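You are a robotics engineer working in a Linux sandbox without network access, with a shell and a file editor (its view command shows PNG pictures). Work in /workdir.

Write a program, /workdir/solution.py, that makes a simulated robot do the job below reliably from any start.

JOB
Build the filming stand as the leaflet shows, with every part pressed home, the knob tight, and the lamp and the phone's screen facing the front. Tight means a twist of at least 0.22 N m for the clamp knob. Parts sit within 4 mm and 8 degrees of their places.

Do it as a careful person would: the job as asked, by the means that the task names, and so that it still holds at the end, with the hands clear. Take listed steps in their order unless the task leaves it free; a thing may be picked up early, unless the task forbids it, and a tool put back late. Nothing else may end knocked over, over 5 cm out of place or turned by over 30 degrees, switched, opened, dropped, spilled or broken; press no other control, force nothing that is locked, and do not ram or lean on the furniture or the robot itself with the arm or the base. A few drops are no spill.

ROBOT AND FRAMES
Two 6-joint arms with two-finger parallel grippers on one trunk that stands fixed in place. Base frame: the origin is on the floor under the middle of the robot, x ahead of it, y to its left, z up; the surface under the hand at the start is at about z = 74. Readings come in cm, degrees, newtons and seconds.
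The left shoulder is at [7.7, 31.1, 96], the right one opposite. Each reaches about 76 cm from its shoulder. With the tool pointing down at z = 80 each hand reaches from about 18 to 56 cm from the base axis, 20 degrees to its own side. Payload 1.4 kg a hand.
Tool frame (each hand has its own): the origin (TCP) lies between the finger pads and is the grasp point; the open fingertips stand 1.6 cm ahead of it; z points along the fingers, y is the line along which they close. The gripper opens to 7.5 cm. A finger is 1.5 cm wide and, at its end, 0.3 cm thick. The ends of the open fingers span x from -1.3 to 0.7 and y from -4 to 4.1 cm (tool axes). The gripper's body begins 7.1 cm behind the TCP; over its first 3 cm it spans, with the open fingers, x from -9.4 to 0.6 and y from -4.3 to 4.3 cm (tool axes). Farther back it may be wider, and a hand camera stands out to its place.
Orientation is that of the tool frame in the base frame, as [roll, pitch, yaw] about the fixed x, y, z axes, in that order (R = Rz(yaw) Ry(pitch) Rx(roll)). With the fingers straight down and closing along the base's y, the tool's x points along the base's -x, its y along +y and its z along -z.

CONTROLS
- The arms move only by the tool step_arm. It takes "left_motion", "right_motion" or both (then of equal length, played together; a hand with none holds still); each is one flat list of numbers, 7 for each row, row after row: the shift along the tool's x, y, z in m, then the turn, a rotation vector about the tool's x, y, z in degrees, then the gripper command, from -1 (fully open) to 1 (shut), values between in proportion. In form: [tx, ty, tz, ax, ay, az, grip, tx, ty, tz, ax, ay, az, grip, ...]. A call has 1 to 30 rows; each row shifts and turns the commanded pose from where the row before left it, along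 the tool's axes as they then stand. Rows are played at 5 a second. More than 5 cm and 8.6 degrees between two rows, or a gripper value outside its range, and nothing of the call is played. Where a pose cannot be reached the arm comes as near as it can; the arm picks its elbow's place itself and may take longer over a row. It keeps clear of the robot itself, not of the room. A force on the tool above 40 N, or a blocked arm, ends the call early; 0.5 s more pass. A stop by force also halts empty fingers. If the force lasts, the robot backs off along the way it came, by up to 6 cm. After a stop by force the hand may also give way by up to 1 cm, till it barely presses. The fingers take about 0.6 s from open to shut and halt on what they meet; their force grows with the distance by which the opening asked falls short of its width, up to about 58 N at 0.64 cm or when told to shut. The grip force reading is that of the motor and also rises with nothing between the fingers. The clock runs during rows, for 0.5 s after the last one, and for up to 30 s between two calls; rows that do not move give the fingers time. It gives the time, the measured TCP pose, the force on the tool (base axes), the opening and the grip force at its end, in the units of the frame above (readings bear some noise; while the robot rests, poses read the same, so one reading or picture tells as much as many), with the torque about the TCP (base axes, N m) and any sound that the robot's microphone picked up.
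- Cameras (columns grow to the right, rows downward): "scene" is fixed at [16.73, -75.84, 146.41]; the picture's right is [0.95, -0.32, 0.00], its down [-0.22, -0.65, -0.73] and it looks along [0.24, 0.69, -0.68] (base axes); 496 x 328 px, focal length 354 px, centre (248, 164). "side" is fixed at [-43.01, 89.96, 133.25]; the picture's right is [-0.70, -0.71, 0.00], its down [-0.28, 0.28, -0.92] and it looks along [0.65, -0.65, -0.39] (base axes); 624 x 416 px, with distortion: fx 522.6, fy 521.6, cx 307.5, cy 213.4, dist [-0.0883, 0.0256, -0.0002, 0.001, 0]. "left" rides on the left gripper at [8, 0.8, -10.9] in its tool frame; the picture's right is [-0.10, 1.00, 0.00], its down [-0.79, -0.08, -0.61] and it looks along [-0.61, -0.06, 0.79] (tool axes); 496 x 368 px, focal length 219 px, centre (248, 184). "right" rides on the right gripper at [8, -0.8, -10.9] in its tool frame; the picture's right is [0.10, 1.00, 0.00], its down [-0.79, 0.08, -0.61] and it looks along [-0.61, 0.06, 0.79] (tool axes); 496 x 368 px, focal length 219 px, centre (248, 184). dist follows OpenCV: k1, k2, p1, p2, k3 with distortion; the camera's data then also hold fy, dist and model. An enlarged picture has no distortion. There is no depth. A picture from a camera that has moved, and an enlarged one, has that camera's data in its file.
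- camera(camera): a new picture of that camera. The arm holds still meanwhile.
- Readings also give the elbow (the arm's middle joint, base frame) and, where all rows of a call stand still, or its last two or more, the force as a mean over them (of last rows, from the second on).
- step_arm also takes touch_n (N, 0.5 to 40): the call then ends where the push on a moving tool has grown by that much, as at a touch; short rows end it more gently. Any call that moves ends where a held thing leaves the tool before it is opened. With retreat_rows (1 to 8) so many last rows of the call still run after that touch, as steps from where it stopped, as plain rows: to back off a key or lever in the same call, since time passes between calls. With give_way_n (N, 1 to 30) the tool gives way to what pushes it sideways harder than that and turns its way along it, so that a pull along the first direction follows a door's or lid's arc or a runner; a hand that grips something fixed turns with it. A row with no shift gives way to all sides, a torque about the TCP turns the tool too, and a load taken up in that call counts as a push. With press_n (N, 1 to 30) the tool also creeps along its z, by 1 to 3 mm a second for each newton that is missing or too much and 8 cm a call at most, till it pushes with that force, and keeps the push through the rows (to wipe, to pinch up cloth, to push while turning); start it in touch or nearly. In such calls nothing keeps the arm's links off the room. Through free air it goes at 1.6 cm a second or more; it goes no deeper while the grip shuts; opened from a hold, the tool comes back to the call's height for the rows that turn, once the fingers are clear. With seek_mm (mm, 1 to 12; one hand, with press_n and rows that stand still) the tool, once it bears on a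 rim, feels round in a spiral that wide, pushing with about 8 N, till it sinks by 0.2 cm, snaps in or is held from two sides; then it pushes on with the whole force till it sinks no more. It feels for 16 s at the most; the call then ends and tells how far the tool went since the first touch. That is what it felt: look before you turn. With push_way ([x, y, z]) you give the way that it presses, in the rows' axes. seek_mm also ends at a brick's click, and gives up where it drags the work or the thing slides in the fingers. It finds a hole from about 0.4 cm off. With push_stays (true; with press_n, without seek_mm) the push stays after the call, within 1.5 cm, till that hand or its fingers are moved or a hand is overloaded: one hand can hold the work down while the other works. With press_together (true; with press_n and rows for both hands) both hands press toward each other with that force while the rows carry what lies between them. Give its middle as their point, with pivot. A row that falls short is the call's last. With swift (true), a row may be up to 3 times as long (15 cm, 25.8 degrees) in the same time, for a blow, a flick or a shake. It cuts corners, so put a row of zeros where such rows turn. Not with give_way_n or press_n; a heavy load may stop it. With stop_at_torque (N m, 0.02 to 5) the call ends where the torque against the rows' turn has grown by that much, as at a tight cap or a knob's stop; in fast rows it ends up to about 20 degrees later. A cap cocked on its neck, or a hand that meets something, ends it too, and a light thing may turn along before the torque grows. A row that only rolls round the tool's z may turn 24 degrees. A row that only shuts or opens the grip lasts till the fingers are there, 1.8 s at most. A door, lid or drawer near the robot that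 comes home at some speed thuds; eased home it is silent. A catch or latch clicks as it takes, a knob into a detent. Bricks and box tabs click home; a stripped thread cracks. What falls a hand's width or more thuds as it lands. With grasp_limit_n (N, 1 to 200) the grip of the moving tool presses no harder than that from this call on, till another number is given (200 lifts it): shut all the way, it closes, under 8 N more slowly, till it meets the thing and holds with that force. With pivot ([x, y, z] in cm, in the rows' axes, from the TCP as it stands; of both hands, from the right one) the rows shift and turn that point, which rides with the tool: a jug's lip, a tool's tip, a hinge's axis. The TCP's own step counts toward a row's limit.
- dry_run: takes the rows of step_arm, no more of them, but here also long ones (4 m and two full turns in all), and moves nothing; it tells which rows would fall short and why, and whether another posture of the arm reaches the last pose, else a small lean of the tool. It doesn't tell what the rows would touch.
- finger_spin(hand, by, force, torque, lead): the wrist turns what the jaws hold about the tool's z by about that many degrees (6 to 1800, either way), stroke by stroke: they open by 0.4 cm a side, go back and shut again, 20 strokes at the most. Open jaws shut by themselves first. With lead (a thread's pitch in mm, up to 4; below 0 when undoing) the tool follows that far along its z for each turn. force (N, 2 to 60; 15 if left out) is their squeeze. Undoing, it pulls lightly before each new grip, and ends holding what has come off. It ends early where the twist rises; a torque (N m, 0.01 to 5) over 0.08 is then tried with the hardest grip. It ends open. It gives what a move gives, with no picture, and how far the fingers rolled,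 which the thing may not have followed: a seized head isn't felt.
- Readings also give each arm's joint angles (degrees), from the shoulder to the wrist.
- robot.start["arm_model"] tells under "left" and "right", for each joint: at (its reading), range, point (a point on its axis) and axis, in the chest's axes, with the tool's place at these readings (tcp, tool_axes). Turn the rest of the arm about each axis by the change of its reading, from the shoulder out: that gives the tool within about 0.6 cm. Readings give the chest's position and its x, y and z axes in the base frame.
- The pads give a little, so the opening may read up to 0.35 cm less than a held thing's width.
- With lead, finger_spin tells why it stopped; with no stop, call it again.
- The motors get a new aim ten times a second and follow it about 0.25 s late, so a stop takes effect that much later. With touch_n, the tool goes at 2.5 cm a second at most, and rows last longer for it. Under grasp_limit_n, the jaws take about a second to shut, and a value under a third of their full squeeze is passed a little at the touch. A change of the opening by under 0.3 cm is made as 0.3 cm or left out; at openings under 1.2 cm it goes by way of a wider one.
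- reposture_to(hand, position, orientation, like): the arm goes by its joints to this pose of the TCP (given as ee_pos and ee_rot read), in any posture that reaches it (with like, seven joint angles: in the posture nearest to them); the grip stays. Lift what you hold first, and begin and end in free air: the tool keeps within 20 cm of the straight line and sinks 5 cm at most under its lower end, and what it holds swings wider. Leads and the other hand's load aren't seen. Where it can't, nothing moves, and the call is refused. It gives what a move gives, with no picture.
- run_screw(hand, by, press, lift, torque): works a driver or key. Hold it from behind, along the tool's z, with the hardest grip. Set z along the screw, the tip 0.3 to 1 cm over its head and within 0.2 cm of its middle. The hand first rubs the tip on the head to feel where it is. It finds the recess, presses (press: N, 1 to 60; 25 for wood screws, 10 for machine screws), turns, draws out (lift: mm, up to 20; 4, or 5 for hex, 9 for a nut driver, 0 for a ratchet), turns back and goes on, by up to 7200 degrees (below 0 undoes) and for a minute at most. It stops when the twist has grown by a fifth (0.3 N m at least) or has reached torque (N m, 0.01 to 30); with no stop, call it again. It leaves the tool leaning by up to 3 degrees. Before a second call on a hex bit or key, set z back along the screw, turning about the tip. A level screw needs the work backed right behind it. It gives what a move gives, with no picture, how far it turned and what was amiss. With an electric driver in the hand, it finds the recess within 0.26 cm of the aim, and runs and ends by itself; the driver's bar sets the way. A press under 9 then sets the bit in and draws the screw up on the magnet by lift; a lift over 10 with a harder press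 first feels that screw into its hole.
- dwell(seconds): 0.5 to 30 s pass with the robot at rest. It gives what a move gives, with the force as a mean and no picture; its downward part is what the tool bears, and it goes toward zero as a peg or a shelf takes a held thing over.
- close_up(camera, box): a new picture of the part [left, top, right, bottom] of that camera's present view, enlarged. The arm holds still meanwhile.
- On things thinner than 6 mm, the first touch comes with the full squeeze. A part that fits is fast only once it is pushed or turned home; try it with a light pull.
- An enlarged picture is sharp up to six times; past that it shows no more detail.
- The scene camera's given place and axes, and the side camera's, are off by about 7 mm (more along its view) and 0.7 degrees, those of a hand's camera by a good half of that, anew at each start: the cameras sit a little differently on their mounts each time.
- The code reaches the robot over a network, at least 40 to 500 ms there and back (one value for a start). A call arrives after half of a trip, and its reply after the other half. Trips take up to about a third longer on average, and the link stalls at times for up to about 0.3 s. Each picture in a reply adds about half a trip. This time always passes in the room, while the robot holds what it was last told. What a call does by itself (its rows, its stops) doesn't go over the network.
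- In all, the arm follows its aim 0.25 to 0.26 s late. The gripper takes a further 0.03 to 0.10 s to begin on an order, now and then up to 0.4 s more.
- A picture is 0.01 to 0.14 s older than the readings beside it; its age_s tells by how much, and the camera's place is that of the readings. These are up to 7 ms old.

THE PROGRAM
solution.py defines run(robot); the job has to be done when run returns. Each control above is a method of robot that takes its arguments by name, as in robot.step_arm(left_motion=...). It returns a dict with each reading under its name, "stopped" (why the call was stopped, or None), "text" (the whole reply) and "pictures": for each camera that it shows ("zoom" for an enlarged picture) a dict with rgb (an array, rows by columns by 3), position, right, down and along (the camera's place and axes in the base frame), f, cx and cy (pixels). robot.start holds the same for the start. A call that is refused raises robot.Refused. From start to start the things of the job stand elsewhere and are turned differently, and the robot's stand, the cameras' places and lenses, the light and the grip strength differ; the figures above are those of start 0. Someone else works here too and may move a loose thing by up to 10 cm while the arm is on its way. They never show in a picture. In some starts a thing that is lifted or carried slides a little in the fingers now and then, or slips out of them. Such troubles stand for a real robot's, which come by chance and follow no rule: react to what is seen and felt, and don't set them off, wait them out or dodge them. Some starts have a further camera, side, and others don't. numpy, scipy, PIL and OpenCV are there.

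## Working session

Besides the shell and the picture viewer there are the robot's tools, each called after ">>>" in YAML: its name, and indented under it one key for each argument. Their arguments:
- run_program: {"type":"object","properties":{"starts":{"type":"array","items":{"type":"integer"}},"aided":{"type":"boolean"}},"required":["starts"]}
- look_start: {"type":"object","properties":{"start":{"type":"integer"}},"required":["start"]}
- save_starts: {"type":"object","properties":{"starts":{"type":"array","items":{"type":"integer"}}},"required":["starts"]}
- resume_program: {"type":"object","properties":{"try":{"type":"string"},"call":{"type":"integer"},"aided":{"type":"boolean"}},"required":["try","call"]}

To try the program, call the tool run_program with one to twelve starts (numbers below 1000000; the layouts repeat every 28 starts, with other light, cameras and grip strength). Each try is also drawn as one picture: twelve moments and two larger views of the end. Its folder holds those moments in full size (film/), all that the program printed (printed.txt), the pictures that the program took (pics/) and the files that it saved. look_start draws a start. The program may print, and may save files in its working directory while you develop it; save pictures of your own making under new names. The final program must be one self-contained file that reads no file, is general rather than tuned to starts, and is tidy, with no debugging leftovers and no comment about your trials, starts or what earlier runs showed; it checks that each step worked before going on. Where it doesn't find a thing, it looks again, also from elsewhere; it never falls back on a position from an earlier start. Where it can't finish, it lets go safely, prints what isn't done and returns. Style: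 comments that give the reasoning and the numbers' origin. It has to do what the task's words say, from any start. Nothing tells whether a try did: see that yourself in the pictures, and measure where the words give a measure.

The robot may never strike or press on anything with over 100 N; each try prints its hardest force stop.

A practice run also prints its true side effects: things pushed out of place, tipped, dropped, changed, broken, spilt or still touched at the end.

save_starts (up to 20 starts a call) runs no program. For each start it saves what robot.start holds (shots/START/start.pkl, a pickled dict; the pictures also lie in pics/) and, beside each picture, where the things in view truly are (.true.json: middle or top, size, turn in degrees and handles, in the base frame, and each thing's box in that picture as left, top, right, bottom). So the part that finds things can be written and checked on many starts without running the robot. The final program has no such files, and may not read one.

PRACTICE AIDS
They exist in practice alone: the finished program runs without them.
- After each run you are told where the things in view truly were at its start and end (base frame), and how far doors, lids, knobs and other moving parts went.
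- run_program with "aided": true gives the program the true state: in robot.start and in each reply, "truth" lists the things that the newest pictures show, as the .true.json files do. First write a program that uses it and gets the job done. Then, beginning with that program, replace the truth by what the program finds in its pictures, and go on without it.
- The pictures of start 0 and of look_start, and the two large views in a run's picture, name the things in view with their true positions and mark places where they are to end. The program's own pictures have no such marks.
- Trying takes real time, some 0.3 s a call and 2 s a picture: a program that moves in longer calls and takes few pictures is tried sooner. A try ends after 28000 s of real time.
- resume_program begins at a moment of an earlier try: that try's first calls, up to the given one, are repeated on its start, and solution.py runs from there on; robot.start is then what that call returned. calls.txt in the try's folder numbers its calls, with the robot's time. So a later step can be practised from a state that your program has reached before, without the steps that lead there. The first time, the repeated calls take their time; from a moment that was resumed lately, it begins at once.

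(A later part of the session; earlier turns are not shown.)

```bash
cd /workdir; cat src/a_geom.py src/c_kinematics.py
```

```text
import functools
import itertools
import math

import cv2
import numpy as np
from scipy.spatial import ConvexHull, cKDTree

cv2.setNumThreads(1)

# --------------------------------------------------------------------------------------
# Rigid motions. Lengths are in cm, angles in degrees unless a name says otherwise.
# --------------------------------------------------------------------------------------
X, Y, Z = np.eye(3)


def unit(v):
    return v / np.maximum(np.linalg.norm(v, axis=-1, keepdims=True), 1e-12)


def norm(v):
    return float(np.linalg.norm(v))


def rot(vector):
    """Rotation matrix of a rotation vector in radians."""
    return cv2.Rodrigues(np.asarray(vector, float))[0]


def rotations(vectors):
    """Rotation matrices of many rotation vectors (radians)."""
    K = cross(np.eye(3), unit(vectors)[:, None])
    angle = np.linalg.norm(vectors, axis=1)[:, None, None]
    return np.eye(3) + np.sin(angle) * K + (1 - np.cos(angle)) * K @ K


def rotvec(R):
    """Rotation vector (radians) of a matrix; exact for small angles too."""
    skew = np.array([R[2, 1] - R[1, 2], R[0, 2] - R[2, 0], R[1, 0] - R[0, 1]]) / 2
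    if norm(skew) < 1e-3 and np.trace(R) > 0:
        return skew
    return cv2.Rodrigues(np.ascontiguousarray(R, float))[0].ravel()


def pose(R=np.eye(3), p=(0, 0, 0)):
    T = np.eye(4)
    T[:3, :3], T[:3, 3] = R, p
    return T


def shift(x=0.0, y=0.0, z=0.0):
    return pose(p=(x, y, z))


def turn(axis, degrees):
    return pose(rot(np.asarray(axis, float) * math.radians(degrees)))


def inv(T):
    return np.linalg.inv(T)


def apply(T, points):
    """Points moved by one pose, or by each of many."""
    return np.asarray(points) @ np.swapaxes(T[..., :3, :3], -1, -2) + (T[:3, 3] if T.ndim == 2 else T[..., None, :3, 3])


def nudge(T, twist):
    """T shifted by twist[:3] and turned about its own origin by twist[3:] (outer axes, radians)."""
    return pose(rot(twist[3:]) @ T[:3, :3], T[:3, 3] + twist[:3])


def between(A, B):
    """The twist for which nudge(A, twist) is B."""
    return np.r_[B[:3, 3] - A[:3, 3], rotvec(B[:3, :3] @ A[:3, :3].T)]


def apart(A, B):
    """Distance and angle between two poses."""
    twist = between(A, B)
    return norm(twist[:3]), math.degrees(norm(twist[3:]))


def slide(A, B, count):
    """Poses from A to B on a straight line, both ends included."""
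    twist = between(A, B)
    return np.array([nudge(A, twist * k / count) for k in range(count + 1)])


def about(point, motion):
    """A motion given round the origin, carried out round another point."""
    return shift(*point) @ motion @ shift(*-np.asarray(point, float))


def swing(a, b):
    """The shortest turn that takes direction a to direction b."""
    axis = cross(a, b)
    axis = axis if norm(axis) > 1e-6 else cross(a, X if abs(a[0]) < 0.9 else Y)
    return pose(rot(unit(axis) * math.atan2(norm(cross(a, b)), a @ b)))


def lever(arm):
    """Turns a twist about one point into the same twist about a point that much further on."""
    L = np.eye(6)
    L[:3, 3:] = cross(np.eye(3), np.asarray(arm, float)).T
    return L


def heading(v):
    return math.degrees(math.atan2(v[1], v[0]))


def cross(a, b):
    return a[..., [1, 2, 0]] * b[..., [2, 0, 1]] - a[..., [2, 0, 1]] * b[..., [1, 2, 0]]


def spread(*sigmas):
    """Covariance of a twist from three sigmas in cm and three in degrees."""
    return np.diag(np.r_[sigmas[:3], np.radians(sigmas[3:])] ** 2)


# --------------------------------------------------------------------------------------
# Shapes: unions of convex solids, with points along their edges to match in pictures.
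# --------------------------------------------------------------------------------------
class Solid:
    """The convex hull of some corners, with a colour and the radius of its rounded edges."""

    def __init__(self, corners, colour, radius=0.0):
        self.corners, self.colour, self.radius = np.asarray(corners, float), colour, radius
        hull = ConvexHull(self.corners)
        self.planes = hull.equations[np.unique(hull.equations.round(4) + 0.0, axis=0, return_index=True)[1]]
        self.edges, self.triangles = [], list(zip(self.corners[hull.simplices], hull.equations[:, :3]))
        for i, (facet, others) in enumerate(zip(hull.simplices, hull.neighbors)):
            for k, j in enumerate(others):
                n1, n2 = hull.equations[i, :3], hull.equations[j, :3]
                if i < j and n1 @ n2 < 0.9995:
                    self.edges.append((*self.corners[np.delete(facet, k)], n1, n2))


def box(wide, deep, z0, z1, colour, at=(0, 0), radius=0.0):
    return [Solid([(at[0] + i * wide / 2, at[1] + j * deep / 2, z)
                   for i in (-1, 1) for j in (-1, 1) for z in (z0, z1)], colour, radius)]


def walls(outer, inner, z0, z1, colour, at=(0, 0)):
    """Four mitred walls round a rectangular hole."""
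    ring = [(-1, -1), (1, -1), (1, 1), (-1, 1), (-1, -1)]
    return [Solid([(at[0] + i * w / 2, at[1] + j * d / 2, z) for i, j in pair for w, d in (outer, inner)
                   for z in (z0, z1)], colour) for pair in zip(ring, ring[1:])]


def lathe(profile, colour, at=(0, 0), sides=24):
    """A convex body of revolution from (radius, height) pairs."""
    angles = (np.arange(sides) + 0.5) * 2 * math.pi / sides
    return [Solid([(at[0] + r * math.cos(a), at[1] + r * math.sin(a), z) for r, z in profile for a in angles], colour)]


def moved(solids, T):
    return [Solid(apply(T, s.corners), s.colour, s.radius) for s in solids]


def surface(solids, spacing):
    """Points on the outside of some solids, their normals and their colours; corners and edges come first."""
    rows = []
    for index, solid in enumerate(solids):
        for corners, normal in solid.triangles:
            n = math.ceil(1.5 * np.linalg.norm(corners - corners[[1, 2, 0]], axis=1).max() / spacing)
            weights = np.array([(i, j, n - i - j) for i in range(n + 1) for j in range(n + 1 - i)]) / n
            points = weights @ corners
            faces = (np.abs(points @ solid.planes[:, :3].T + solid.planes[:, 3]) < 1e-3).sum(1)
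            rows.append(np.c_[points, np.tile(np.r_[normal, index], (len(points), 1)), np.minimum(faces, 3)])
    rows = np.vstack(rows)
    rows = rows[np.argsort(-rows[:, 7], kind="stable")]
    for solid in solids:
        rows = rows[((rows[:, :3] + 0.01 * rows[:, 3:6]) @ solid.planes[:, :3].T + solid.planes[:, 3]).max(1) > 1e-3]
    tree, covered, keep = cKDTree(rows[:, :3]), np.zeros(len(rows), bool), []
    for i in range(len(rows)):
        if not covered[i]:
            keep.append(i)
            covered[tree.query_ball_point(rows[i, :3], 0.75 * spacing)] = True
    return rows[keep, :3], rows[keep, 3:6], np.array([solids[int(i)].colour for i in rows[keep, 6]])


class Shape:
    def __init__(self, solids, step=0.12):
        """step: the spacing of the edge points, or None for a shape that only hides or blocks."""
        self.solids, self.step = solids, step
        self.planes = np.vstack([s.planes for s in solids])
        self.first = np.cumsum([0] + [len(s.planes) for s in solids[:-1]])
        self.corners = np.vstack([s.corners for s in solids])
        self.low, self.high = self.corners.min(0), self.corners.max(0)
        self.middle = (self.low + self.high) / 2
        self.reach = float(np.linalg.norm(self.corners - self.middle, axis=1).max())
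        if step:
            self._sample_edges()

    def depths(self, points):
        """Signed distance (a lower bound outside) of each point to each solid."""
        return np.maximum.reduceat(points @ self.planes[:, :3].T + self.planes[:, 3], self.first, axis=-1)

    def distance(self, points):
        return self.depths(points).min(-1)

    def _sample_edges(self):
        rows = []
        for index, solid in enumerate(self.solids):
            for a, b, n1, n2 in solid.edges:
                length = norm(b - a)
                margin = min(solid.radius + 0.3 * self.step, length / 2)
                count = max(1, round((length - 2 * margin) / self.step))
                for t in margin + (np.arange(count) + 0.5) / count * (length - 2 * margin):
                    rows.append(np.r_[a + (b - a) * t / length, (b - a) / length, n1, n2, solid.radius, index])
        rows = np.array(rows)
        # An edge of one solid is an edge of the whole only where the material round it
        # is neither all solid nor a flat face of one colour.
        point, along, n1 = rows[:, :3], rows[:, 3:6], rows[:, 6:9]
        angles = (np.arange(16) + 0.37) * math.pi / 8
        ring = point[:, None] + 0.012 * (np.cos(angles)[:, None] * n1[:, None]
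                                         + np.sin(angles)[:, None] * cross(along, n1)[:, None])
        inside = self.depths(ring) < 0
        filled = inside.any(2).sum(1)
        own = inside[np.arange(len(rows)), :, rows[:, 13].astype(int)].sum(1)
        colours = np.array([s.colour for s in self.solids])
        mixed = (inside.any(1) & (colours[None] != colours[rows[:, 13].astype(int), None])).any(1)
        rows = rows[(filled < 16) & ((filled != 8) | (own == filled) | mixed)]
        joined = (self.depths(rows[:, :3]) < 0.005).sum(1) > 1
        # Where solids meet, the edge is sharp and its own two faces say nothing of what is seen.
        rows[joined, 12] = 0
        self.point, self.along, self.n1, self.n2 = rows[:, :3], rows[:, 3:6], rows[:, 6:9], rows[:, 9:12]
        self.radius, self.joined = rows[:, 12], joined
        self.colour = colours[rows[:, 13].astype(int)]
        self.crease = (self.n1 * self.n2).sum(1) < 0.87

    def hides(self, points, eye, slack=0.03):
        """Which points have this shape between them and the eye (all in the shape's frame)."""
        ray = eye - points
        length = np.linalg.norm(ray, axis=1, keepdims=True)
        height = points @ self.planes[:, :3].T + self.planes[:, 3]
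        slope = (ray / length) @ self.planes[:, :3].T
        slope[np.abs(slope) < 1e-9] = 1e-9
        t = -height / slope
        enter = np.maximum.reduceat(np.where(slope < 0, t, -1e9), self.first, axis=1)
        leave = np.minimum.reduceat(np.where(slope > 0, t, 1e9), self.first, axis=1)
        return (np.minimum(leave, length) - np.maximum(enter, 0) > slack).any(1)

    def outline(self, eye, stride=1):
        """Edge points seen from the eye: places, directions, outward normals of the silhouette, indices."""
        i = np.arange(0, len(self.point), stride)
        sight = eye - self.point[i]
        front1, front2 = (sight * self.n1[i]).sum(1) > 0, (sight * self.n2[i]).sum(1) > 0
        rim = front1 != front2
        keep = rim | (front1 & self.crease[i] & (self.radius[i] < 0.15))
        i, sight, rim = i[keep], sight[keep], rim[keep]
        keep = ~self.hides(self.point[i], eye)
        i, sight, rim = i[keep], sight[keep], rim[keep]
        mean = self.n1[i] + self.n2[i]
        out = unit(cross(self.along[i], sight))
        out *= np.where((out * mean).sum(1) < 0, -1, 1)[:, None]
        # A rounded edge shows as the silhouette of a cylinder that lies inside the sharp corner.
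        points = self.point[i] + self.radius[i, None] * (np.where(rim[:, None], out, unit(mean)) - mean)
        return points, self.along[i], out * (rim & ~self.joined[i])[:, None], i
from b_vision import *

# --------------------------------------------------------------------------------------
# The arms' geometry, from robot.start["arm_model"]. Both arms are alike once joints 1, 5
# and 6 of the left one are counted the other way round, and joint 5 from its middle.
# --------------------------------------------------------------------------------------
SIDES = {"left": 1, "right": -1}
FOOT, SHOULDER, UPPER_ARM, FOREARM, WRIST, TOOL = (6, 30, 96), 2.0, 26.4, (-6.0, 24.5), 7.4, (4.4, 16.62)
LINKS = [shift(SHOULDER), shift(z=UPPER_ARM), shift(FOREARM[0], 0, FOREARM[1]), shift(z=WRIST), np.eye(4),
         shift(TOOL[0], 0, TOOL[1])]
AXES = (2, 1, 1, 1, 0, 2)
# Joint 1 and joint 3 are held to less than their range: clear of the trunk and of the stretched elbow.
LOW, HIGH = np.array([-110, -60, 28, -88, -88, -118.0]), np.array([110, 110, 170, 88, 88, 118.0])


def foot(side):
    return np.array(FOOT, float) * (1, SIDES[side], 1)


def chain(q, side):
    """Frames of the six links and of the tool, for one row of joint angles or many."""
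    q = np.radians(q)
    T, frames = pose(p=foot(side)), []
    for j, (axis, link) in enumerate(zip(AXES, LINKS)):
        a, b = (axis + 1) % 3, (axis + 2) % 3
        joint = np.tile(np.eye(4), q.shape[:-1] + (1, 1))
        joint[..., a, a] = joint[..., b, b] = np.cos(q[..., j])
        joint[..., b, a] = np.sin(q[..., j])
        joint[..., a, b] = -joint[..., b, a]
        frames.append(T @ joint)
        T = frames[-1] @ link
    return np.stack(frames + [T], -3)


def forward(q, side):
    return chain(q, side)[..., 6, :, :]


def inverse(T, side):
    """Joint angles for one tool pose or many (elbow up); a pose too far off gives a straight elbow."""
    wrist = T[..., :3, 3] - T[..., :3, 0] * TOOL[0] - T[..., :3, 2] * TOOL[1] - foot(side)
    q1 = np.arctan2(wrist[..., 1], wrist[..., 0])
    c, s = np.cos(q1)[..., None], np.sin(q1)[..., None]
    radial, sideways = c * T[..., 0, :3] + s * T[..., 1, :3], c * T[..., 1, :3] - s * T[..., 0, :3]
    pitch = np.arctan2(radial[..., 2], T[..., 2, 2]) % (2 * math.pi)
    r = np.hypot(wrist[..., 0], wrist[..., 1]) - SHOULDER - WRIST * np.sin(pitch)
    z = wrist[..., 2] - WRIST * np.cos(pitch)
    fore = math.hypot(*FOREARM)
    bend = np.arccos(np.clip((r * r + z * z - UPPER_ARM ** 2 - fore ** 2) / (2 * UPPER_ARM * fore), -1, 1))
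    q2 = np.arctan2(r, z) - np.arctan2(fore * np.sin(bend), UPPER_ARM + fore * np.cos(bend))
    q3 = bend - math.atan2(*FOREARM)
    q5, q6 = -np.arcsin(np.clip(sideways[..., 2], -1, 1)), np.arctan2(sideways[..., 0], sideways[..., 1])
    return np.degrees(np.stack([q1, q2, q3, pitch - q2 - q3, q5, q6], -1))


def leeway(q):
    """Degrees left to the nearest joint limit; below zero, the pose is out of reach."""
    return np.minimum(q - LOW, HIGH - q).min(-1)


def joint_axes(frames):
    return np.stack([frames[..., j, :3, axis] for j, axis in enumerate(AXES)], -2)


def joint_twists(frames, point):
    """Columns: the twist about the point that one degree of each joint gives."""
    axes = joint_axes(frames)
    return np.c_[cross(axes, point - frames[:6, :3, 3]), axes].T * math.pi / 180


def torques(frames, point, force):
    """N m on each joint from a force (N) at a point."""
    return (joint_axes(frames) * cross(point[..., None, :] - frames[..., :6, :3, 3], np.asarray(force, float))).sum(-1) / 100


def gravity_torques(frames, load=0.0):
    """N m on each joint, from rough link masses (link, centre, kg) and a load at the TCP."""
    masses = [(1, (0, 0, 13), 1.3), (2, (-5, 0, 12), 1.0), (3, (0, 0, 6), 0.5), (6, (-3, 0, -12), 0.9), (6, (0, 0, 0), load)]
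    return sum(torques(frames, frames[..., link, :3, :] @ np.r_[centre, 1], -9.81 * mass * Z) * (np.arange(6) <= link)
               for link, centre, mass in masses)


def euler_pose(position, angles):
    return shift(*position) @ turn(Z, angles[2]) @ turn(Y, angles[1]) @ turn(X, angles[0])


def euler_angles(T):
    return np.degrees([math.atan2(T[2, 1], T[2, 2]), -math.asin(T[2, 0]), math.atan2(T[1, 0], T[0, 0])])
```

```bash
cd /workdir; cat src/b_vision.py src/d_parts.py
```

```text
from a_geom import *

# --------------------------------------------------------------------------------------
# Pictures, and fitting a shape's edges to them.
# --------------------------------------------------------------------------------------
class View:
    """A picture with its pinhole data and the camera's pose."""

    def __init__(self, picture, camera, covers=(), balls=()):
        self.rgb = picture["rgb"]
        self.f, self.centre = picture["f"], np.array([picture["cx"], picture["cy"]]) - 0.5
        self.size = np.array(self.rgb.shape[1::-1])
        self.camera = camera
        self.covers = list(covers)  # (shape, pose in the camera's frame) of the hand and its load
        self.balls = balls          # (centre, radius) of the arms' links

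    def project(self, points):
        local = apply(inv(self.camera), points)
        return local[..., :2] / np.maximum(local[..., 2:], 0.5) * self.f + self.centre

    def ground(self, pixels, height):
        """Where the pixels' rays meet level planes."""
        rays = np.concatenate([(pixels - self.centre) / self.f, np.ones(pixels.shape[:-1] + (1,))], -1) @ self.camera[:3, :3].T
        return self.camera[:3, 3] + rays * ((height - self.camera[2, 3]) / np.minimum(rays[..., 2], -0.02))[..., None]

    def holds(self, pixels, margin=3):
        return ((pixels > margin) & (pixels < self.size - 1 - margin)).all(-1)

    @functools.lru_cache(8)
    def smooth(self, sigma):
        return cv2.GaussianBlur(self.rgb.astype(np.float32), (0, 0), sigma)

    def sample(self, pixels, sigma):
        grid = np.asarray(pixels, np.float32)
        return cv2.remap(self.smooth(sigma), grid[..., 0], grid[..., 1], cv2.INTER_LINEAR,
                         borderMode=cv2.BORDER_REPLICATE)

    def unhidden(self, points, others):
        """Which points lie in the picture and behind neither the hand nor the other things."""
        eye = self.camera[:3, 3]
        seen = self.holds(self.project(points)) & ((points - eye) @ self.camera[:3, 2] > 2)
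        for centre, radius in self.balls:
            seen &= ((np.linalg.norm(cross(unit(points - eye), centre - eye), axis=1) > radius)
                     | ((points - eye) @ (centre - eye) < (centre - eye) @ (centre - eye)))
        for shape, T in [(s, self.camera @ T) for s, T in self.covers] + list(others):
            rays = points[seen] - eye
            middle = apply(T, shape.middle) - eye
            near = np.flatnonzero(seen)[np.linalg.norm(cross(unit(rays), middle), axis=1) < shape.reach]
            if len(near):
                back = inv(T)
                seen[near] = ~shape.hides(apply(back, points[near]), apply(back, eye), 0.1)
        return seen


class Edges:
    """For the edge points of posed shapes in one view: the picture's edges that lie across them."""

    PEAKS = 5

    def __init__(self, view, items, others, search, gap):
        """search: how far to look to either side (pixels); gap: spacing of the points (pixels)."""
        self.view = view
        eye = view.camera[:3, 3]
        parts = []
        for k, (shape, T) in enumerate(items):
            scale = view.f / max(norm(apply(T, shape.middle) - eye), 5)
            points, along, out, index = shape.outline(apply(inv(T), eye), max(1, round(gap / scale / shape.step)))
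            points = apply(T, points)
            seen = view.unhidden(points, list(others) + items[:k] + items[k + 1:])
            dark = np.isin(shape.colour[index], ("black", "dark"))
            parts.append(np.c_[points, along @ T[:3, :3].T, out @ T[:3, :3].T, dark, np.full(len(index), k), index][seen])
        rows = np.vstack(parts)
        pixels = view.project(rows[:, :3])
        tangent = view.project(rows[:, :3] + 0.01 * rows[:, 3:6]) - pixels
        # Edges that run almost along the line of sight are too short to measure.
        keep = np.linalg.norm(tangent, axis=1) * np.linalg.norm(rows[:, :3] - eye, axis=1) > 0.003 * view.f
        rows, self.pixels, tangent = rows[keep], pixels[keep], unit(tangent[keep])
        self.points, self.item, self.index = rows[:, :3], rows[:, 10].astype(int), rows[:, 11].astype(int)
        self.normal = tangent[:, ::-1] * (1, -1)
        self.count = len(rows)
        if self.count:
            outward = ((view.project(self.points + 0.01 * rows[:, 6:9]) - self.pixels) * self.normal).sum(1)
            self.rim = np.abs(rows[:, 6:9]).sum(1) > 0
            self._find(tangent, np.sign(outward) * rows[:, 9], search, gap)

    def _find(self, tangent, brighter, search, gap):
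        pitch = 1 if search <= 30 else 2
        steps = np.arange(-int(search / pitch) - 2, int(search / pitch) + 3) * pitch
        line = self.pixels[:, None] + steps[:, None] * self.normal[:, None]
        sigma = 0.8 * pitch
        # Three parallel lines average the grain away along the edge.
        colours = sum(self.view.sample(line + k * min(gap / 3, 2.5) * tangent[:, None], sigma) for k in (-1, 0, 1)) / 3
        slope = colours[:, 2:] - colours[:, :-2]
        size = np.sqrt((slope ** 2).mean(2))
        left, mid, right = size[:, :-2], size[:, 1:-1], size[:, 2:]
        # An edge counts in full when it stands well above the grain and above 6 % of the brightness.
        floor = 2.5 * np.percentile(size, 35) + 0.06 * colours[:, 2:-2].mean(2)
        strength = mid ** 2 / (mid ** 2 + floor ** 2) * ((mid > left) & (mid >= right))
        # Sharpening puts a faint fringe beside every strong edge.
        strength *= np.minimum(1, (mid / (0.5 * cv2.dilate(size, np.ones((1, 7), np.uint8))[:, 1:-1] + 1e-6)) ** 2)
        strength *= self.view.holds(line[:, 2:-2], 1)
        # A black part's silhouette is seldom brighter than what lies behind it.
        strength *= np.where(slope[:, 1:-1].sum(2) * brighter[:, None] < 0, 0.4, 1)
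        place = steps[2:-2] + pitch * 0.5 * (left - right) / np.minimum(left - 2 * mid + right, -1e-6)
        best = np.argsort(-strength, axis=1)[:, :max(self.PEAKS, int(search / 4))]
        self.strength = np.take_along_axis(strength, best, 1)
        self.offset = np.where(self.strength > 0, np.take_along_axis(place, best, 1), 1e3)

    def jacobian(self, pivot):
        """Pixels that each point moves across its edge for a twist about the pivot."""
        view = self.view
        local = apply(inv(view.camera), self.points)
        across = np.c_[self.normal, -(self.normal * local[:, :2]).sum(1) / local[:, 2]] * (view.f / local[:, 2:])
        across = across @ view.camera[:3, :3].T
        return np.c_[across, cross(self.points - pivot, across)]


def match(offset, strength, moved, sigma):
    """Weight and residual of the picture edge that best explains each point."""
    residual = offset - moved[:, None]
    weight = strength * np.exp(-0.5 * (residual / sigma[:, None]) ** 2)
    best = weight.argmax(1)[:, None]
    return np.take_along_axis(weight, best, 1)[:, 0], np.take_along_axis(residual, best, 1)[:, 0]


class Fit:
    """A fitted pose, with its covariance, the pictures' share of the information, and its support."""

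    def __init__(self, T, cov, information, support, count):
        self.T, self.cov, self.information, self.support, self.count = T, cov, information, support, count


RANDOM = np.random.default_rng(1)


def explore(J, offset, strength, mean, cov, blur):
    """The twist under the prior that puts most points on edges, by sampling ever closer round the best."""
    pick = RANDOM.permutation(len(J))[:260]
    J, offset, strength, blur = J[pick], offset[pick], strength[pick], blur[pick]
    root, precision = np.linalg.cholesky(cov), np.linalg.inv(cov)
    swing = np.linalg.norm(J @ root, axis=1)
    rows = np.arange(len(J))
    leaders = np.array([np.zeros(6), mean])
    for scale, count, keep in ((1.0, 700, 10), (0.4, 500, 6), (0.15, 300, 1)):
        sigma = np.maximum(0.3 * scale * swing, blur)
        cell = sigma / 1.5
        grid = np.arange(-40, 41)[None, :, None] * cell[:, None, None]
        table = (strength[:, None] * np.exp(-0.5 * ((grid - offset[:, None]) / sigma[:, None, None]) ** 2)).max(2)
        trials = leaders[np.arange(count) % len(leaders)]
        trials[len(leaders):] += scale * RANDOM.standard_normal((count - len(leaders), 6)) @ root.T
        cells = np.clip(np.rint(trials @ J.T / cell), -40, 40).astype(int) + 40
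        score = table[rows, cells].mean(1) - 0.004 * (((trials - mean) @ precision) * (trials - mean)).sum(1)
        leaders = trials[np.argsort(-score)[:keep]]
    return leaders[0]


def fit(views, items, T0, cov, others=(), start=None, rounds=3, wide=True):
    """Fit the pose of a rigid group of (shape, pose in the group) to views; prior T0 with covariance cov.

    wide: search the whole prior first; otherwise only descend from the start.
    """
    T = T0 if start is None else start
    precision = np.linalg.inv(cov)
    root = np.linalg.cholesky(cov)
    extent = max(norm(apply(P, s.middle)) + s.reach for s, P in items)
    doubt = math.sqrt(np.trace(cov[:3, :3])) + 0.6 * extent * math.sqrt(np.trace(cov[3:, 3:]))
    result = Fit(T, cov, np.zeros((6, 6)), 0.0, 0)
    for stage in range(rounds):
        searching = wide and stage == 0
        found = []
        for view in views:
            scale = view.f / max(min(norm(apply(T @ P, s.middle) - view.camera[:3, 3]) for s, P in items), 8)
            search = np.clip(2 * doubt * scale, 8, 90) if searching else np.clip(0.25 * scale, 6, 14)
            edges = Edges(view, [(s, T @ P) for s, P in items], others, search, 4 if scale < 15 else 6)
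            if edges.count:
                # The shapes are true to about 0.2 mm, and an edge is found to about 0.7 pixels.
                found.append((edges, np.full(edges.count, math.hypot(0.7, 0.02 * scale))))
        if sum(e.count for e, _ in found) < 8:
            return Fit(T, cov, np.zeros((6, 6)), 0.0, 0)
        J = np.vstack([e.jacobian(T[:3, 3]) for e, _ in found])
        peaks = max(e.offset.shape[1] for e, _ in found)
        offset, strength = (np.vstack([np.pad(getattr(e, name), ((0, 0), (0, peaks - e.offset.shape[1]))) for e, _ in found])
                            for name in ("offset", "strength"))
        blur = np.concatenate([b for _, b in found])
        mean = between(T, T0)
        twist = explore(J, offset, strength, mean, cov, 1.5 * blur) if searching else np.zeros(6)
        # Neighbouring points share their errors, so many points count as some 40 independent ones.
        share = min(1.0, 40 * len(found) ** 0.5 / len(J))
        for widen in (3, 3, 2, 2, 1.5, 1.5, 1.5) if stage < rounds - 1 else (2, 1.5, 1.5, 1.5, 1.5):
            weight, residual = match(offset, strength, J @ twist, widen * blur)
            weighted = J.T * (share * weight / (0.6 * blur) ** 2)
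            information = weighted @ J
            twist = twist + np.linalg.solve(information + precision, weighted @ residual + precision @ (mean - twist))
        T = nudge(T, twist)
        result = Fit(T, np.linalg.inv(information + precision), information, float(weight.mean()), len(J))
    return result
from c_kinematics import *

# --------------------------------------------------------------------------------------
# The kit. Sizes are measured from enlarged pictures, to about 0.2 mm. Each thing's frame has
# its origin in the middle of its underside, z up as it sits in the stand, the front at -y.
# --------------------------------------------------------------------------------------
TABLE, BOARD = 74.0, 74.6  # heights of the table top and of the work board on it
PAD = 0.7                  # the middle of a grip lies this far ahead of the TCP, 0.8 cm from the fingertips


class Kind:
    """A sort of thing: its look, a plainer body for clearance, and how it can rest and be held.

    turns: its symmetry about z. rests: the directions of its own that can point down, of which
    the first few (steady) are safe to put it down on. grips: (middle, closing axis, width, cost).
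    """

    def __init__(self, name, solids, body=None, turns=1, rests=(-Z,), steady=1, grips=(), mass=0.03, squeeze=200):
        self.name, self.turns, self.grips, self.mass, self.squeeze = name, turns, grips, mass, squeeze
        size = np.ptp(np.vstack([s.corners for s in solids]), axis=0).max()
        self.shape, self.body = Shape(solids, 0.12 if size < 30 else 0.5), Shape(body or solids, None)
        self.symmetries = np.array([turn(Z, 360 * k / turns) for k in range(turns)])
        self.rests = [swing(unit(np.array(down, float)), -Z) for down in rests]
        self.rests = [shift(*-apply(R, self.shape.middle)[:2], -apply(R, self.shape.corners)[:, 2].min()) @ R
                      for R in self.rests]
        self.steady = self.rests[:steady]

    def probes(self):
        return surface(self.body.solids, max(0.6, self.body.reach / 9))[0]

    def skin(self):
        return surface(self.body.solids, 0.4)[0]


def both_ways(middle, width, cost=0.0):
    return [(middle, X, width, cost), (middle, Y, width, cost)]


def all_round(height, width):
    return [((0, 0, height), turn(Z, angle)[:3, 0], width, 0.0) for angle in range(0, 180, 15)]


def stand_arm(name, length, colour):
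    bar = box(length - 2.89, 1.76, 0, 1.57, colour, ((length + 0.51) / 2, 0))
    return Kind(name, walls((3.39, 3.39), (2.11, 2.11), 0, 2, colour) + bar
                + walls((2.38, 2.38), (1.29, 1.29), 0, 1.99, colour, (length, 0)),
                box(3.4, 3.4, 0, 2, colour) + bar + box(2.4, 2.4, 0, 2, colour, (length, 0)),
                rests=[-Z, Z, (0.5 / length, 1, 0), (0.5 / length, -1, 0)], steady=4,
                grips=[((0, 0, 1.25), Y, 3.4, 0), ((3.9, 0, 1.15), Y, 1.76, 1.5), ((3.9, 0, 0.8), Z, 1.57, 3),
                       ((length, 0, 1.25), Y, 2.4, 4)])


def holed(wide, deep, holes):
    """A wooden block with the mouths of its holes (x, y, width, depth) drawn on top."""
    return box(wide, deep, 0, 2.2, "wood") + [box(w, d, 2.2, 2.21, "hole", (x, y))[0] for x, y, w, d in holes]


PEG = box(1.19, 1.19, 0, 1.4, "black", radius=0.05)
SOCKET, FRAME = (0, 2.5), (6.8, -3.4)

BASE = Kind("base", box(20, 14, 0, 1.2, "dark", radius=0.2) + walls((3.78, 3.78), (2.1, 2.1), 1.2, 3.4, "dark", SOCKET)
            + walls((3.8, 5.6), (3.2, 5.0), 1.2, 1.79, "dark", FRAME) + box(6.05, 1.82, 1.2, 1.22, "white", (-5.49, -5.4)),
            box(20, 14, 0, 1.2, "dark") + box(3.8, 3.8, 1.2, 3.4, "dark", SOCKET) + box(3.8, 5.6, 1.2, 1.8, "dark", FRAME),
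            grips=both_ways((*SOCKET, 2.4), 3.8), mass=1.4)
REMOTE = Kind("shutter remote", box(3.0, 4.8, 0, 1.56, "white", radius=0.28) + lathe([(0.91, 1.56), (0.91, 1.6)], "red"),
              box(3.0, 4.8, 0, 1.6, "white"), turns=2, rests=[-Z, X, Z], steady=2,
              grips=[((0, 0, 1.55), X, 3.0, 0), ((0, 0, 1.55), Y, 4.8, 0.5), ((0, 0, 1.1), X, 3.0, 0.5)])
COLUMN = Kind("column", box(1.95, 1.95, 0, 2.2, "metal") + box(3.17, 3.17, 2.2, 2.56, "metal")
              + box(1.95, 1.95, 2.56, 13.78, "metal") + lathe([(0.4, 13.78), (0.4, 15.6)], "metal", sides=12),
              box(1.96, 1.96, 0, 15.6, "metal") + box(3.2, 3.2, 2.2, 2.6, "metal"),
              turns=4, rests=[(1, 0, 0.054), -Z], mass=0.15,
              grips=[g for z, cost in ((1.1, 1.5), (4, 0.8), (6, 0.3), (8, 0), (10, 0.2), (12.4, 0.6)) for g in both_ways((0, 0, z), 2.0, cost)])
SLEEVE = Kind("sleeve", walls((3.17, 3.17), (2.11, 2.11), 0, 1.8, "black"), box(3.2, 3.2, 0, 1.8, "black"),
              turns=4, rests=[-Z, X], grips=both_ways((0, 0, 1.2), 3.2))
SHORT_ARM, LONG_ARM = stand_arm("short arm", 7.5, "red"), stand_arm("long arm", 11.5, "blue")
MEDIUM_ARM = stand_arm("medium arm", 8.0, "yellow")
KNOB = Kind("clamp knob", lathe([(1.76, 0), (1.82, 0.3), (1.82, 1.6), (1.7, 1.96)], "black")
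            + lathe([(0.45, -0.01), (0.45, 0)], "hole", sides=12),
            lathe([(1.87, 0), (1.87, 2.0)], "black", sides=12), turns=24, rests=[-Z, X, Z], steady=2, grips=all_round(1.2, 3.6))
CRADLE = Kind("cradle", PEG + box(15.6, 1.78, 1.4, 1.73, "light") + walls((15.6, 1.78), (15.0, 1.01), 1.73, 3.39, "light"),
              PEG + box(15.6, 1.8, 1.4, 3.4, "light"), turns=2, rests=[Y, Z], mass=0.05,
              grips=[((x, 0, 2.6), Y, 1.8, (x / 4) ** 2) for x in (0, -2.5, 2.5, -5, 5, -6.8, 6.8)]
              + [((x, 0, 2.4), Z, 2.0, (x / 4) ** 2) for x in (-2.6, 2.6, -3.8, 3.8, -5.5, 5.5)])
LAMP = Kind("lamp", PEG + box(2.18, 2.18, 1.4, 2.0, "black", radius=0.08) + box(6.4, 1.94, 2.0, 6.6, "black", radius=0.3)
            + box(5.8, 0.04, 2.28, 6.29, "led", (0, -0.99)),
            PEG + box(2.2, 2.2, 1.4, 2.0, "black") + box(6.4, 2.0, 2.0, 6.6, "black"),
            rests=[(0, 1, 0.02), (0, -1, 0.02), X, -X, Z], steady=2, mass=0.08,
            grips=[((0, 0, 4.6), Y, 2.0, 0), ((0, 0, 5.5), Y, 2.0, 0.2), ((0, 0, 4.3), X, 6.4, 0.6), ((0, 0, 5.2), X, 6.4, 0.7),
                   ((0, 0, 3.2), X, 6.4, 0.7), ((2.2, 0, 4.3), Z, 4.6, 1.2), ((-2.2, 0, 4.3), Z, 4.6, 1.2), ((0, 0, 1.7), X, 2.2, 1.5)])
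MICROPHONE = Kind("microphone", PEG + box(2.2, 2.2, 1.4, 2.59, "black", radius=0.08)
                  + lathe([(0.8, 2.59), (0.8, 5.95), (0.65, 6.1)], "metal"),
                  PEG + box(2.2, 2.2, 1.4, 2.6, "black") + lathe([(0.85, 2.6), (0.85, 6.1)], "metal", sides=8),
                  turns=4, rests=[(1, 0, 0.088)],
                  grips=both_ways((0, 0, 2.3), 2.2) + both_ways((0, 0, 1.9), 2.2, 0.3) + both_ways((0, 0, 4.0), 1.6, 0.4)
                  + both_ways((0, 0, 5.1), 1.6, 0.6))
PHONE = Kind("phone", box(14.8, 0.88, 0, 7.1, "purple", radius=0.35) + box(14.1, 0.02, 0.35, 6.75, "black", (0, -0.45)),
             box(14.8, 0.9, 0, 7.1, "purple"), rests=[Y, -Y], steady=0, mass=0.19,
             grips=[((x, 0, z), Y, 0.9, (x / 2.5) ** 2 + 0.2 * (z < 5)) for x in (0, -2, 2, -4, 4) for z in (5.4, 4.0)])
WINDSCREEN = Kind("windscreen", lathe([(1.48, 0), (1.645, 0.6), (1.645, 2.8), (1.31, 3.59), (0.59, 4.0)], "orange"),
                  lathe([(1.62, 0), (1.62, 3.2), (1.0, 4.0)], "orange", sides=12), turns=24, rests=[-Z, X], steady=2,
                  grips=all_round(1.3, 3.1) + all_round(2.5, 3.1), mass=0.005, squeeze=12)
PHONE_BLOCK = Kind("phone block", holed(7, 18, [(-2, 0, 1.06, 15.2), (1.8, 0, 1.36, 1.36)]), box(7, 18, 0, 2.2, "wood"))
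# The phone hides much of its block, so at first the two are sought as one.
PHONE_IN_BLOCK = Kind("phone in its block", PHONE_BLOCK.shape.solids + box(0.88, 14.8, 2.2, 7.55, "phone", (-2, 0), 0.35))
PARTS_BLOCK = Kind("parts block", holed(11, 19, [(-3, 7, 2.16, 2.16), (3, 0, 1.36, 1.36), (-3, -6, 1.36, 1.36)]),
                   box(11, 19, 0, 2.2, "wood"))
LEAFLET = Kind("leaflet", box(42, 0.1, 0, 29.7, "white"), box(44, 2, -1, 30.7, "white"), rests=[(0, 0.5, -0.866)])
WORK_BOARD = Kind("work board", box(84, 35, 0, 0.6, "mat"), turns=2)


# --------------------------------------------------------------------------------------
# The hand, in the tool frame, from the description and from pictures of it.
# --------------------------------------------------------------------------------------
def finger(side, opening, tip=1.33, grow=0.0):
    """Two wedges; the tips close a little ahead of the roots."""
    rings = [[(x, side * y, z) for x, y in ((front + grow, inner), (back - grow, inner),
                                             (front + grow, opening / 2 + thick + grow),
                                             (back - grow, opening / 2 + 0.8 * thick + grow))]
             for z, front, back, thick in ((tip, 0.62, -0.5, 0.29), (-1.2, 0.6, -2.9, 0.76), (-5.6, 0.8, -6.6, 2.39))
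             for inner in [opening / 2 - 0.035 + 0.05 * (1.33 - z) - grow / 2]]
    return [Solid(rings[0] + rings[1], "black"), Solid(rings[1] + rings[2], "black")]


PALM = (box(10.2, 8.8, -9.5, -7.1, "black", (-4.4, 0)) + lathe([(3.2, -19), (3.2, -9.5)], "black", (-4.4, 0), 8)
        + box(9.6, 2.4, -13.0, -11.6, "black", (3.3, 0)) + box(3.6, 4.6, -14.2, -10.4, "black", (9.3, 0)))


@functools.lru_cache(None)
def hand_outline(opening, camera):
    """What the hand hides; its own camera is left out when that camera is the one that looks."""
    roots = box(9.3, opening + 4.9, -7.1, -5.6, "black", (-3.85, 0))
    return Shape(finger(1, opening, 1.42, 0.09) + finger(-1, opening, 1.42, 0.09) + roots + PALM[:4 if camera else 2], None)


def hand_probes():
    """Small balls (x, y, z, radius, side) that cover the shut hand; side says which way a ball goes on opening."""
    tip, wedge = finger(1, 0, 1.5, 0.04)
    root = box(9.3, 2.2, -7.1, -5.6, "black", (-3.85, 1.3))
    rows = [np.c_[points * (1, side, 1), np.full(len(points), radius), np.full(len(points), side)]
            for solids, spacing, radius in (([tip], 0.7, 0.0), ([wedge] + root, 1.6, 0.3))
            for points in [surface(solids, spacing)[0]] for side in (1, -1)]
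    palm = surface([Solid(s.corners - 0.3 * np.sign(s.corners - s.corners.mean(0)), "black") for s in PALM], 1.6)[0]
    return np.vstack(rows + [np.c_[palm, np.full(len(palm), 0.6), np.zeros(len(palm))]])


HAND = hand_probes()


def hand_points(opening):
    """The middles of these balls at one opening, or at each of many."""
    return HAND[:, :3] + np.multiply.outer(np.asarray(opening) / 2, np.outer(HAND[:, 4], Y))


# Larger balls (link, centre, radius) for the whole arm; link 6 is the tool.
ARM_BALLS = ([(1, (0, 0, z), 5.0) for z in (2, 9, 16, 24)] + [(2, (-5.5, 0, z), 4.8) for z in (3, 10, 17, 24)]
             + [(3, (0, 0, 6), 4.8), (3, (-4, 0, 7), 4.0)]
             + [(6, centre, radius) for centre, radius in (((-4.4, 0, -15), 4.0), ((-6, 0, -7), 6.0), ((-2, 0, -7), 6.0),
                                                           ((-1, 0, -1.5), 4.2), ((3, 0, -12.3), 2.0), ((9.3, 0, -12.3), 2.8))])
BALL_RADII = np.array([radius for _, _, radius in ARM_BALLS])
LINK_BALLS = sum(link < 6 for link, _, _ in ARM_BALLS)
FINGER_BALL = LINK_BALLS + 3


def arm_balls(frames):
    return np.stack([frames[..., link, :3, :3] @ np.array(centre, float) + frames[..., link, :3, 3]
                     for link, centre, _ in ARM_BALLS], -2)


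# The beam, the shoulders and the pole, with the margin that the robot keeps from them (found with dry_run).
TRUNK = Shape(box(32.8, 87, 79.3, 85.9, "black") + box(12, 12, 85, 170, "black")
              + [lathe([(6.2, 85), (6.2, 100)], "black", foot(side)[:2], 12)[0] for side in SIDES], None)
```

```bash
cd /workdir; cat src/e_belief.py src/f_arm.py
```

```text
from d_parts import *

# --------------------------------------------------------------------------------------
# What is known, and how well. The arms read some degrees off and the cameras sit askew, so
# one Kalman filter holds their errors together with the places of all things. Each picture
# then corrects whichever of them is most in doubt.
# --------------------------------------------------------------------------------------
class Belief:
    def __init__(self):
        self.x, self.P = np.zeros(0), np.zeros((0, 0))

    def add(self, cov):
        """New variables; returns their slot."""
        slot = slice(len(self.x), len(self.x) + len(cov))
        self.x, self.P = np.pad(self.x, (0, len(cov))), np.pad(self.P, (0, len(cov)))
        self.P[slot, slot] = cov
        return slot

    def zeros(self):
        return np.zeros((6, len(self.x)))

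    def covariance(self, H):
        return H @ self.P @ H.T

    def define(self, slot, H, noise):
        """Let a slot's error be H times the present errors, plus some noise."""
        shared, own = H @ self.P, self.covariance(H) + noise
        self.x[slot], self.P[slot], self.P[:, slot] = 0, shared, shared.T
        self.P[slot, slot] = own

    def fade(self, slot, keep, cov):
        """Let a slot forget part of its value and tend back to its first covariance."""
        self.x[slot] *= keep
        self.P[slot] *= keep
        self.P[:, slot] *= keep
        self.P[slot, slot] += (1 - keep ** 2) * cov

    def update(self, H, information, evidence, floor):
        """Take in a measurement of H x in information form; it is never trusted beyond the floor."""
        gain = self.P @ H.T @ inv(np.eye(len(H)) + information @ (self.covariance(H) + floor))
        self.x += gain @ evidence
        self.P -= gain @ information @ H @ self.P
        self.P = (self.P + self.P.T) / 2


def turned(T):
    """Carries a twist from a frame's own axes to its parent's."""
    return np.kron(np.eye(2), T[:3, :3])


class Room:
    """The parent of all frames that ride on nothing."""

    def __init__(self):
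        self.belief, self.T = Belief(), np.eye(4)

    def jacobian(self, point):
        return self.belief.zeros()


class Frame:
    """A pose in a parent frame, known but for a small twist."""

    def __init__(self, parent, local, cov):
        self.belief, self.parent, self.anchor = parent.belief, parent, local
        self.slot = self.belief.add(cov)

    @property
    def local(self):
        return nudge(self.anchor, self.belief.x[self.slot])

    @property
    def T(self):
        return self.parent.T @ self.local

    def jacobian(self, point):
        """The twist about a point in the room that each of the filter's variables gives this frame."""
        H = self.parent.jacobian(point)
        H[:, self.slot] += lever(point - self.T[:3, 3]) @ turned(self.parent.T)
        return H

    def reset(self, parent, local, cov):
        """Start anew from a pose in a parent frame."""
        self.parent, self.anchor = parent, local
        self.belief.define(self.slot, self.belief.zeros(), cov)

    def hand_to(self, parent):
        """Ride on another frame from now on, from the same pose and with the same doubts."""
        T = self.T
        H = turned(parent.T).T @ (self.jacobian(T[:3, 3]) - parent.jacobian(T[:3, 3]))
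        self.belief.define(self.slot, H, 0)
        self.parent, self.anchor = parent, inv(parent.T) @ T

    def loosen(self, cov):
        """It may have moved in its parent frame by this much."""
        self.belief.P[self.slot, self.slot] += cov


class Thing(Frame):
    def __init__(self, kind, parent, local, cov):
        super().__init__(parent, local, cov)
        self.kind, self.name = kind, kind.name
        self.checked = False  # seen from near since it last may have moved

    @property
    def middle(self):
        return apply(self.T, self.kind.shape.middle)

    @property
    def corners(self):
        return apply(self.T, self.kind.body.corners)
from e_belief import *

# --------------------------------------------------------------------------------------
# One arm. Its joints are springs with dry friction, so it is commanded joint by joint: a
# moving joint is led by its friction, and a force is asked for as a stretch of the springs.
# The figures are per joint, measured by moving the arm to and fro and pressing on the table.
# --------------------------------------------------------------------------------------
FRICTION = np.array([0.38, 0.38, 0.38, 0.6, 0.62, 0.6])  # degrees of stretch at which an unloaded joint slips
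STIFFNESS = np.radians([80, 80, 80, 10, 10, 10])         # N m for each degree of stretch
FLEX = np.array([0, 0.05, 0.02, 0.5, 0.7, 0.45])         # unread degrees for each N m of load
BACKLASH = np.array([0.16, 0.06, 0.02, 0.045, 0.05, 0.04])
WOBBLE = np.eye(6) * 0.1 ** 2                            # what these leave unexplained
WIDEST = 7.5


class Trouble(Exception):
    """A step did not go as planned."""


def camera_pose(picture):
    u, _, v = np.linalg.svd(np.array([picture["right"], picture["down"], picture["along"]]).T)
    return pose(u @ v, picture["position"])


class Arm:
    """Also the frame of its tool. Joint angles are always those that the motors read."""

    def __init__(self, robot, side, room):
        self.robot, self.side, self.belief = robot, side, room.belief
        self.offsets = self.belief.add(np.diag([0.4, 0.5, 0.5, 2.5, 1.0, 1.8]) ** 2)
        self.flex = self.belief.add(np.diag(0.3 * FLEX + 0.01) ** 2)
        self.wobble = self.belief.add(WOBBLE)
        self.root = Frame(room, shift(*foot(side)), spread(1.0, 0.3, 0.4, 0.4, 0.7, 0.1))
        self.load, self.opening, self.slack, self.heard = None, WIDEST, np.zeros(6), []
        self.q = inverse(self._read_pose(robot.start), side)
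        self.take(robot.start)
        self.mount = inv(self._read_pose(robot.start)) @ camera_pose(robot.start["pictures"][side])
        self.eye = Frame(self, self.mount, spread(0.4, 0.3, 0.45, 0.3, 0.3, 0.3))
        self.aim = None  # the commanded joint angles, while they are known

    # ---- where the arm truly is

    def _weight(self, q):
        return gravity_torques(chain(q, self.side), self.load.kind.mass if self.load else 0.0)

    def _error(self, q):
        x = self.belief.x
        return x[self.offsets] + x[self.wobble] + (FLEX + x[self.flex]) * self._weight(q) - self.slack

    def frames(self, q):
        return self.root.T @ shift(*-foot(self.side)) @ chain(q + self._error(q), self.side)

    def joints(self, T, rough=False):
        """The readings at which the tool truly has this pose (or each of many)."""
        q = inverse(shift(*foot(self.side)) @ inv(self.root.T) @ T, self.side)
        return q - (self.belief.x[self.offsets] if rough else self._error(q))

    @property
    def T(self):
        key = self.q.tobytes(), self.slack.tobytes(), self.belief.x[:self.root.slot.stop].tobytes(), self.load
        if getattr(self, "_key", None) != key:
            self._key, self._frames = key, self.frames(self.q)
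        return self._frames[6]

    def jacobian(self, point):
        H, J = self.root.jacobian(point), joint_twists(self.frames(self.q), point)
        H[:, self.offsets], H[:, self.wobble], H[:, self.flex] = J, J, J * self._weight(self.q)
        return H

    # ---- readings

    def _read_pose(self, reply):
        return euler_pose(reply[self.side + "_ee_pos"], reply[self.side + "_ee_rot"])

    def take(self, reply, way=()):
        self.reply, self.width = reply, reply[self.side + "_width"]
        if "heard" in reply:
            self.heard.append(str(reply["heard"]))
        self.moved_to(self._read_pose(reply), way)

    def moved_to(self, read_pose, way=()):
        """Note new readings; the way there tells on which side of its backlash each joint lies."""
        q = inverse(read_pose, self.side)
        self.slack = np.clip(self.slack + q - self.q, -BACKLASH, BACKLASH)
        for passed in way:
            self.slack = np.where(np.abs(q - passed) > 0.8, BACKLASH * np.sign(q - passed), self.slack)
        self.belief.fade(self.wobble, math.exp(-norm(q - self.q) / 40), WOBBLE)
        self.q = q

    # ---- commands

    def resync(self):
        """Make the command known again, and free of any push, by commanding the pose that is read."""
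        T = forward(self.rest(self.q), self.side)
        try:
            self.take(self.robot.reposture_to(hand=self.side, position=T[:3, 3].tolist(), orientation=euler_angles(T).tolist()))
            self.aim = inverse(T, self.side)
        except self.robot.Refused:
            self.aim = self.rest(self.q)

    def rest(self, q, force=(0, 0, 0)):
        """The command under which the arm stays at q, bears its load and exerts a force at the TCP."""
        frames = chain(q, self.side)
        weight = 9.81 * self.load.kind.mass if self.load else 0.0
        return q + torques(frames, frames[..., 6, :3, 3], np.asarray(force) + weight * Z) / STIFFNESS

    def friction(self, q):
        """The stretch that keeps each joint sliding; it grows by an eighth of the joint's load."""
        return FRICTION + np.abs(self._weight(q)) / 8 / STIFFNESS

    def play(self, aims, **options):
        """Command these joint angles, one row each. False if the robot stopped short."""
        if self.aim is None:
            self.resync()
        poses = forward(np.vstack([self.aim, aims]), self.side)
        steps = []
        for A, B in zip(poses, poses[1:]):
            far, angle = apart(A, B)
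            between_rows = slide(A, B, max(1, math.ceil(max(far / 4.8, angle / 8.3))))
            steps += list(inv(between_rows[:-1]) @ between_rows[1:])
        grip = 1 - 2 * self.opening / WIDEST
        rows = [[*D[:3, 3] / 100, *np.degrees(rotvec(D[:3, :3])), grip] for D in steps]
        way = [self.q] + list(aims[:-3])
        for first in range(0, len(rows), 30):
            reply = self.robot.step_arm(**{self.side + "_motion": np.ravel(rows[first:first + 30]).tolist()}, **options)
            self.take(reply, way if first + 30 >= len(rows) else ())
            if reply["stopped"] or any("out of reach" in key for key in reply):
                self.aim = self.q if "now the measured one" in str(reply["stopped"]) else None
                return False
        self.aim = None if "press_n" in options else np.array(aims[-1])
        return True

    def follow(self, way, speed=1.0, force=(0, 0, 0), **options):
        """Go through joint waypoints, easing in and out; at speed 1 a row is 3.5 cm or 6 degrees."""
        way = np.vstack([self.q, way])
        poses = forward(way, self.side)
        lengths = [max(far / 3.5, angle / 6, np.abs(b - a).max() / 6) + 1e-6
                   for a, b, A, B in zip(way, way[1:], poses, poses[1:]) for far, angle in [apart(A, B)]]
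        marks, stops = np.r_[0, np.cumsum(lengths)], [0.0]
        while stops[-1] < marks[-1]:
            done = stops[-1]
            stops.append(done + min(speed, 0.25 + 0.6 * done, 0.08 + 0.4 * (marks[-1] - done)))
        Q = np.array([np.interp(stops, marks, joint) for joint in way.T]).T
        # A joint is led only while it has further to go than its shortest slip.
        pace = np.diff(Q, axis=0)
        lead = self.friction(Q[1:]) * np.sign(pace) * (np.abs(pace) > 0.01) * (np.ptp(Q, axis=0) > 0.25)
        return self.play(self.rest(Q[1:], force) + lead, **options)

    def line(self, T, speed=0.4, **options):
        """Take the tool to a pose on a straight line."""
        return self.follow(self.joints(slide(self.T, T, 1 + int(apart(self.T, T)[0]))[1:]), speed, **options)

    def settle(self, T, point, allowed, tries=6):
        """Bring the tool to a pose. allowed: the covariance of a harmless error about the point.

        A joint slips by no less than 0.3 degrees and stops some 0.12 degrees from its aim, so
        each try moves only those few joints that promise the smallest error.
        """
        weights = inv(np.linalg.cholesky(allowed))
        boost = np.zeros(6)
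        for _ in range(tries + 1):
            error = weights @ lever(point - self.T[:3, 3]) @ between(self.T, T)
            if norm(error) < 1 or _ == tries:
                break
            J = weights @ joint_twists(self.frames(self.q), point)
            best = norm(error) ** 2, np.zeros(6)
            for chosen in map(np.array, itertools.product((0, 1), repeat=6)):
                step = np.linalg.solve((J * chosen).T @ (J * chosen) + 0.01 * np.eye(6), (J * chosen).T @ error)
                step = np.sign(step) * np.maximum(np.abs(step), 0.3) * chosen
                left = norm(J @ step - error) ** 2 + ((0.12 * J * chosen) ** 2).sum()
                best = min(best, (left, step), key=lambda option: option[0])
            step, before = best[1], self.q
            if not step.any():
                break
            self.play([self.rest(self.q + step) + np.sign(step) * (self.friction(self.q) + boost)] * 2)
            boost = np.where((step != 0) & (np.abs(self.q - before) < 0.1), boost + 0.22, 0)
        return norm(error)

    def grip(self, opening, squeeze=200):
        self.opening = float(np.clip(opening, 0, WIDEST))
        return self.play([self.rest(self.q)], grasp_limit_n=squeeze)
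```

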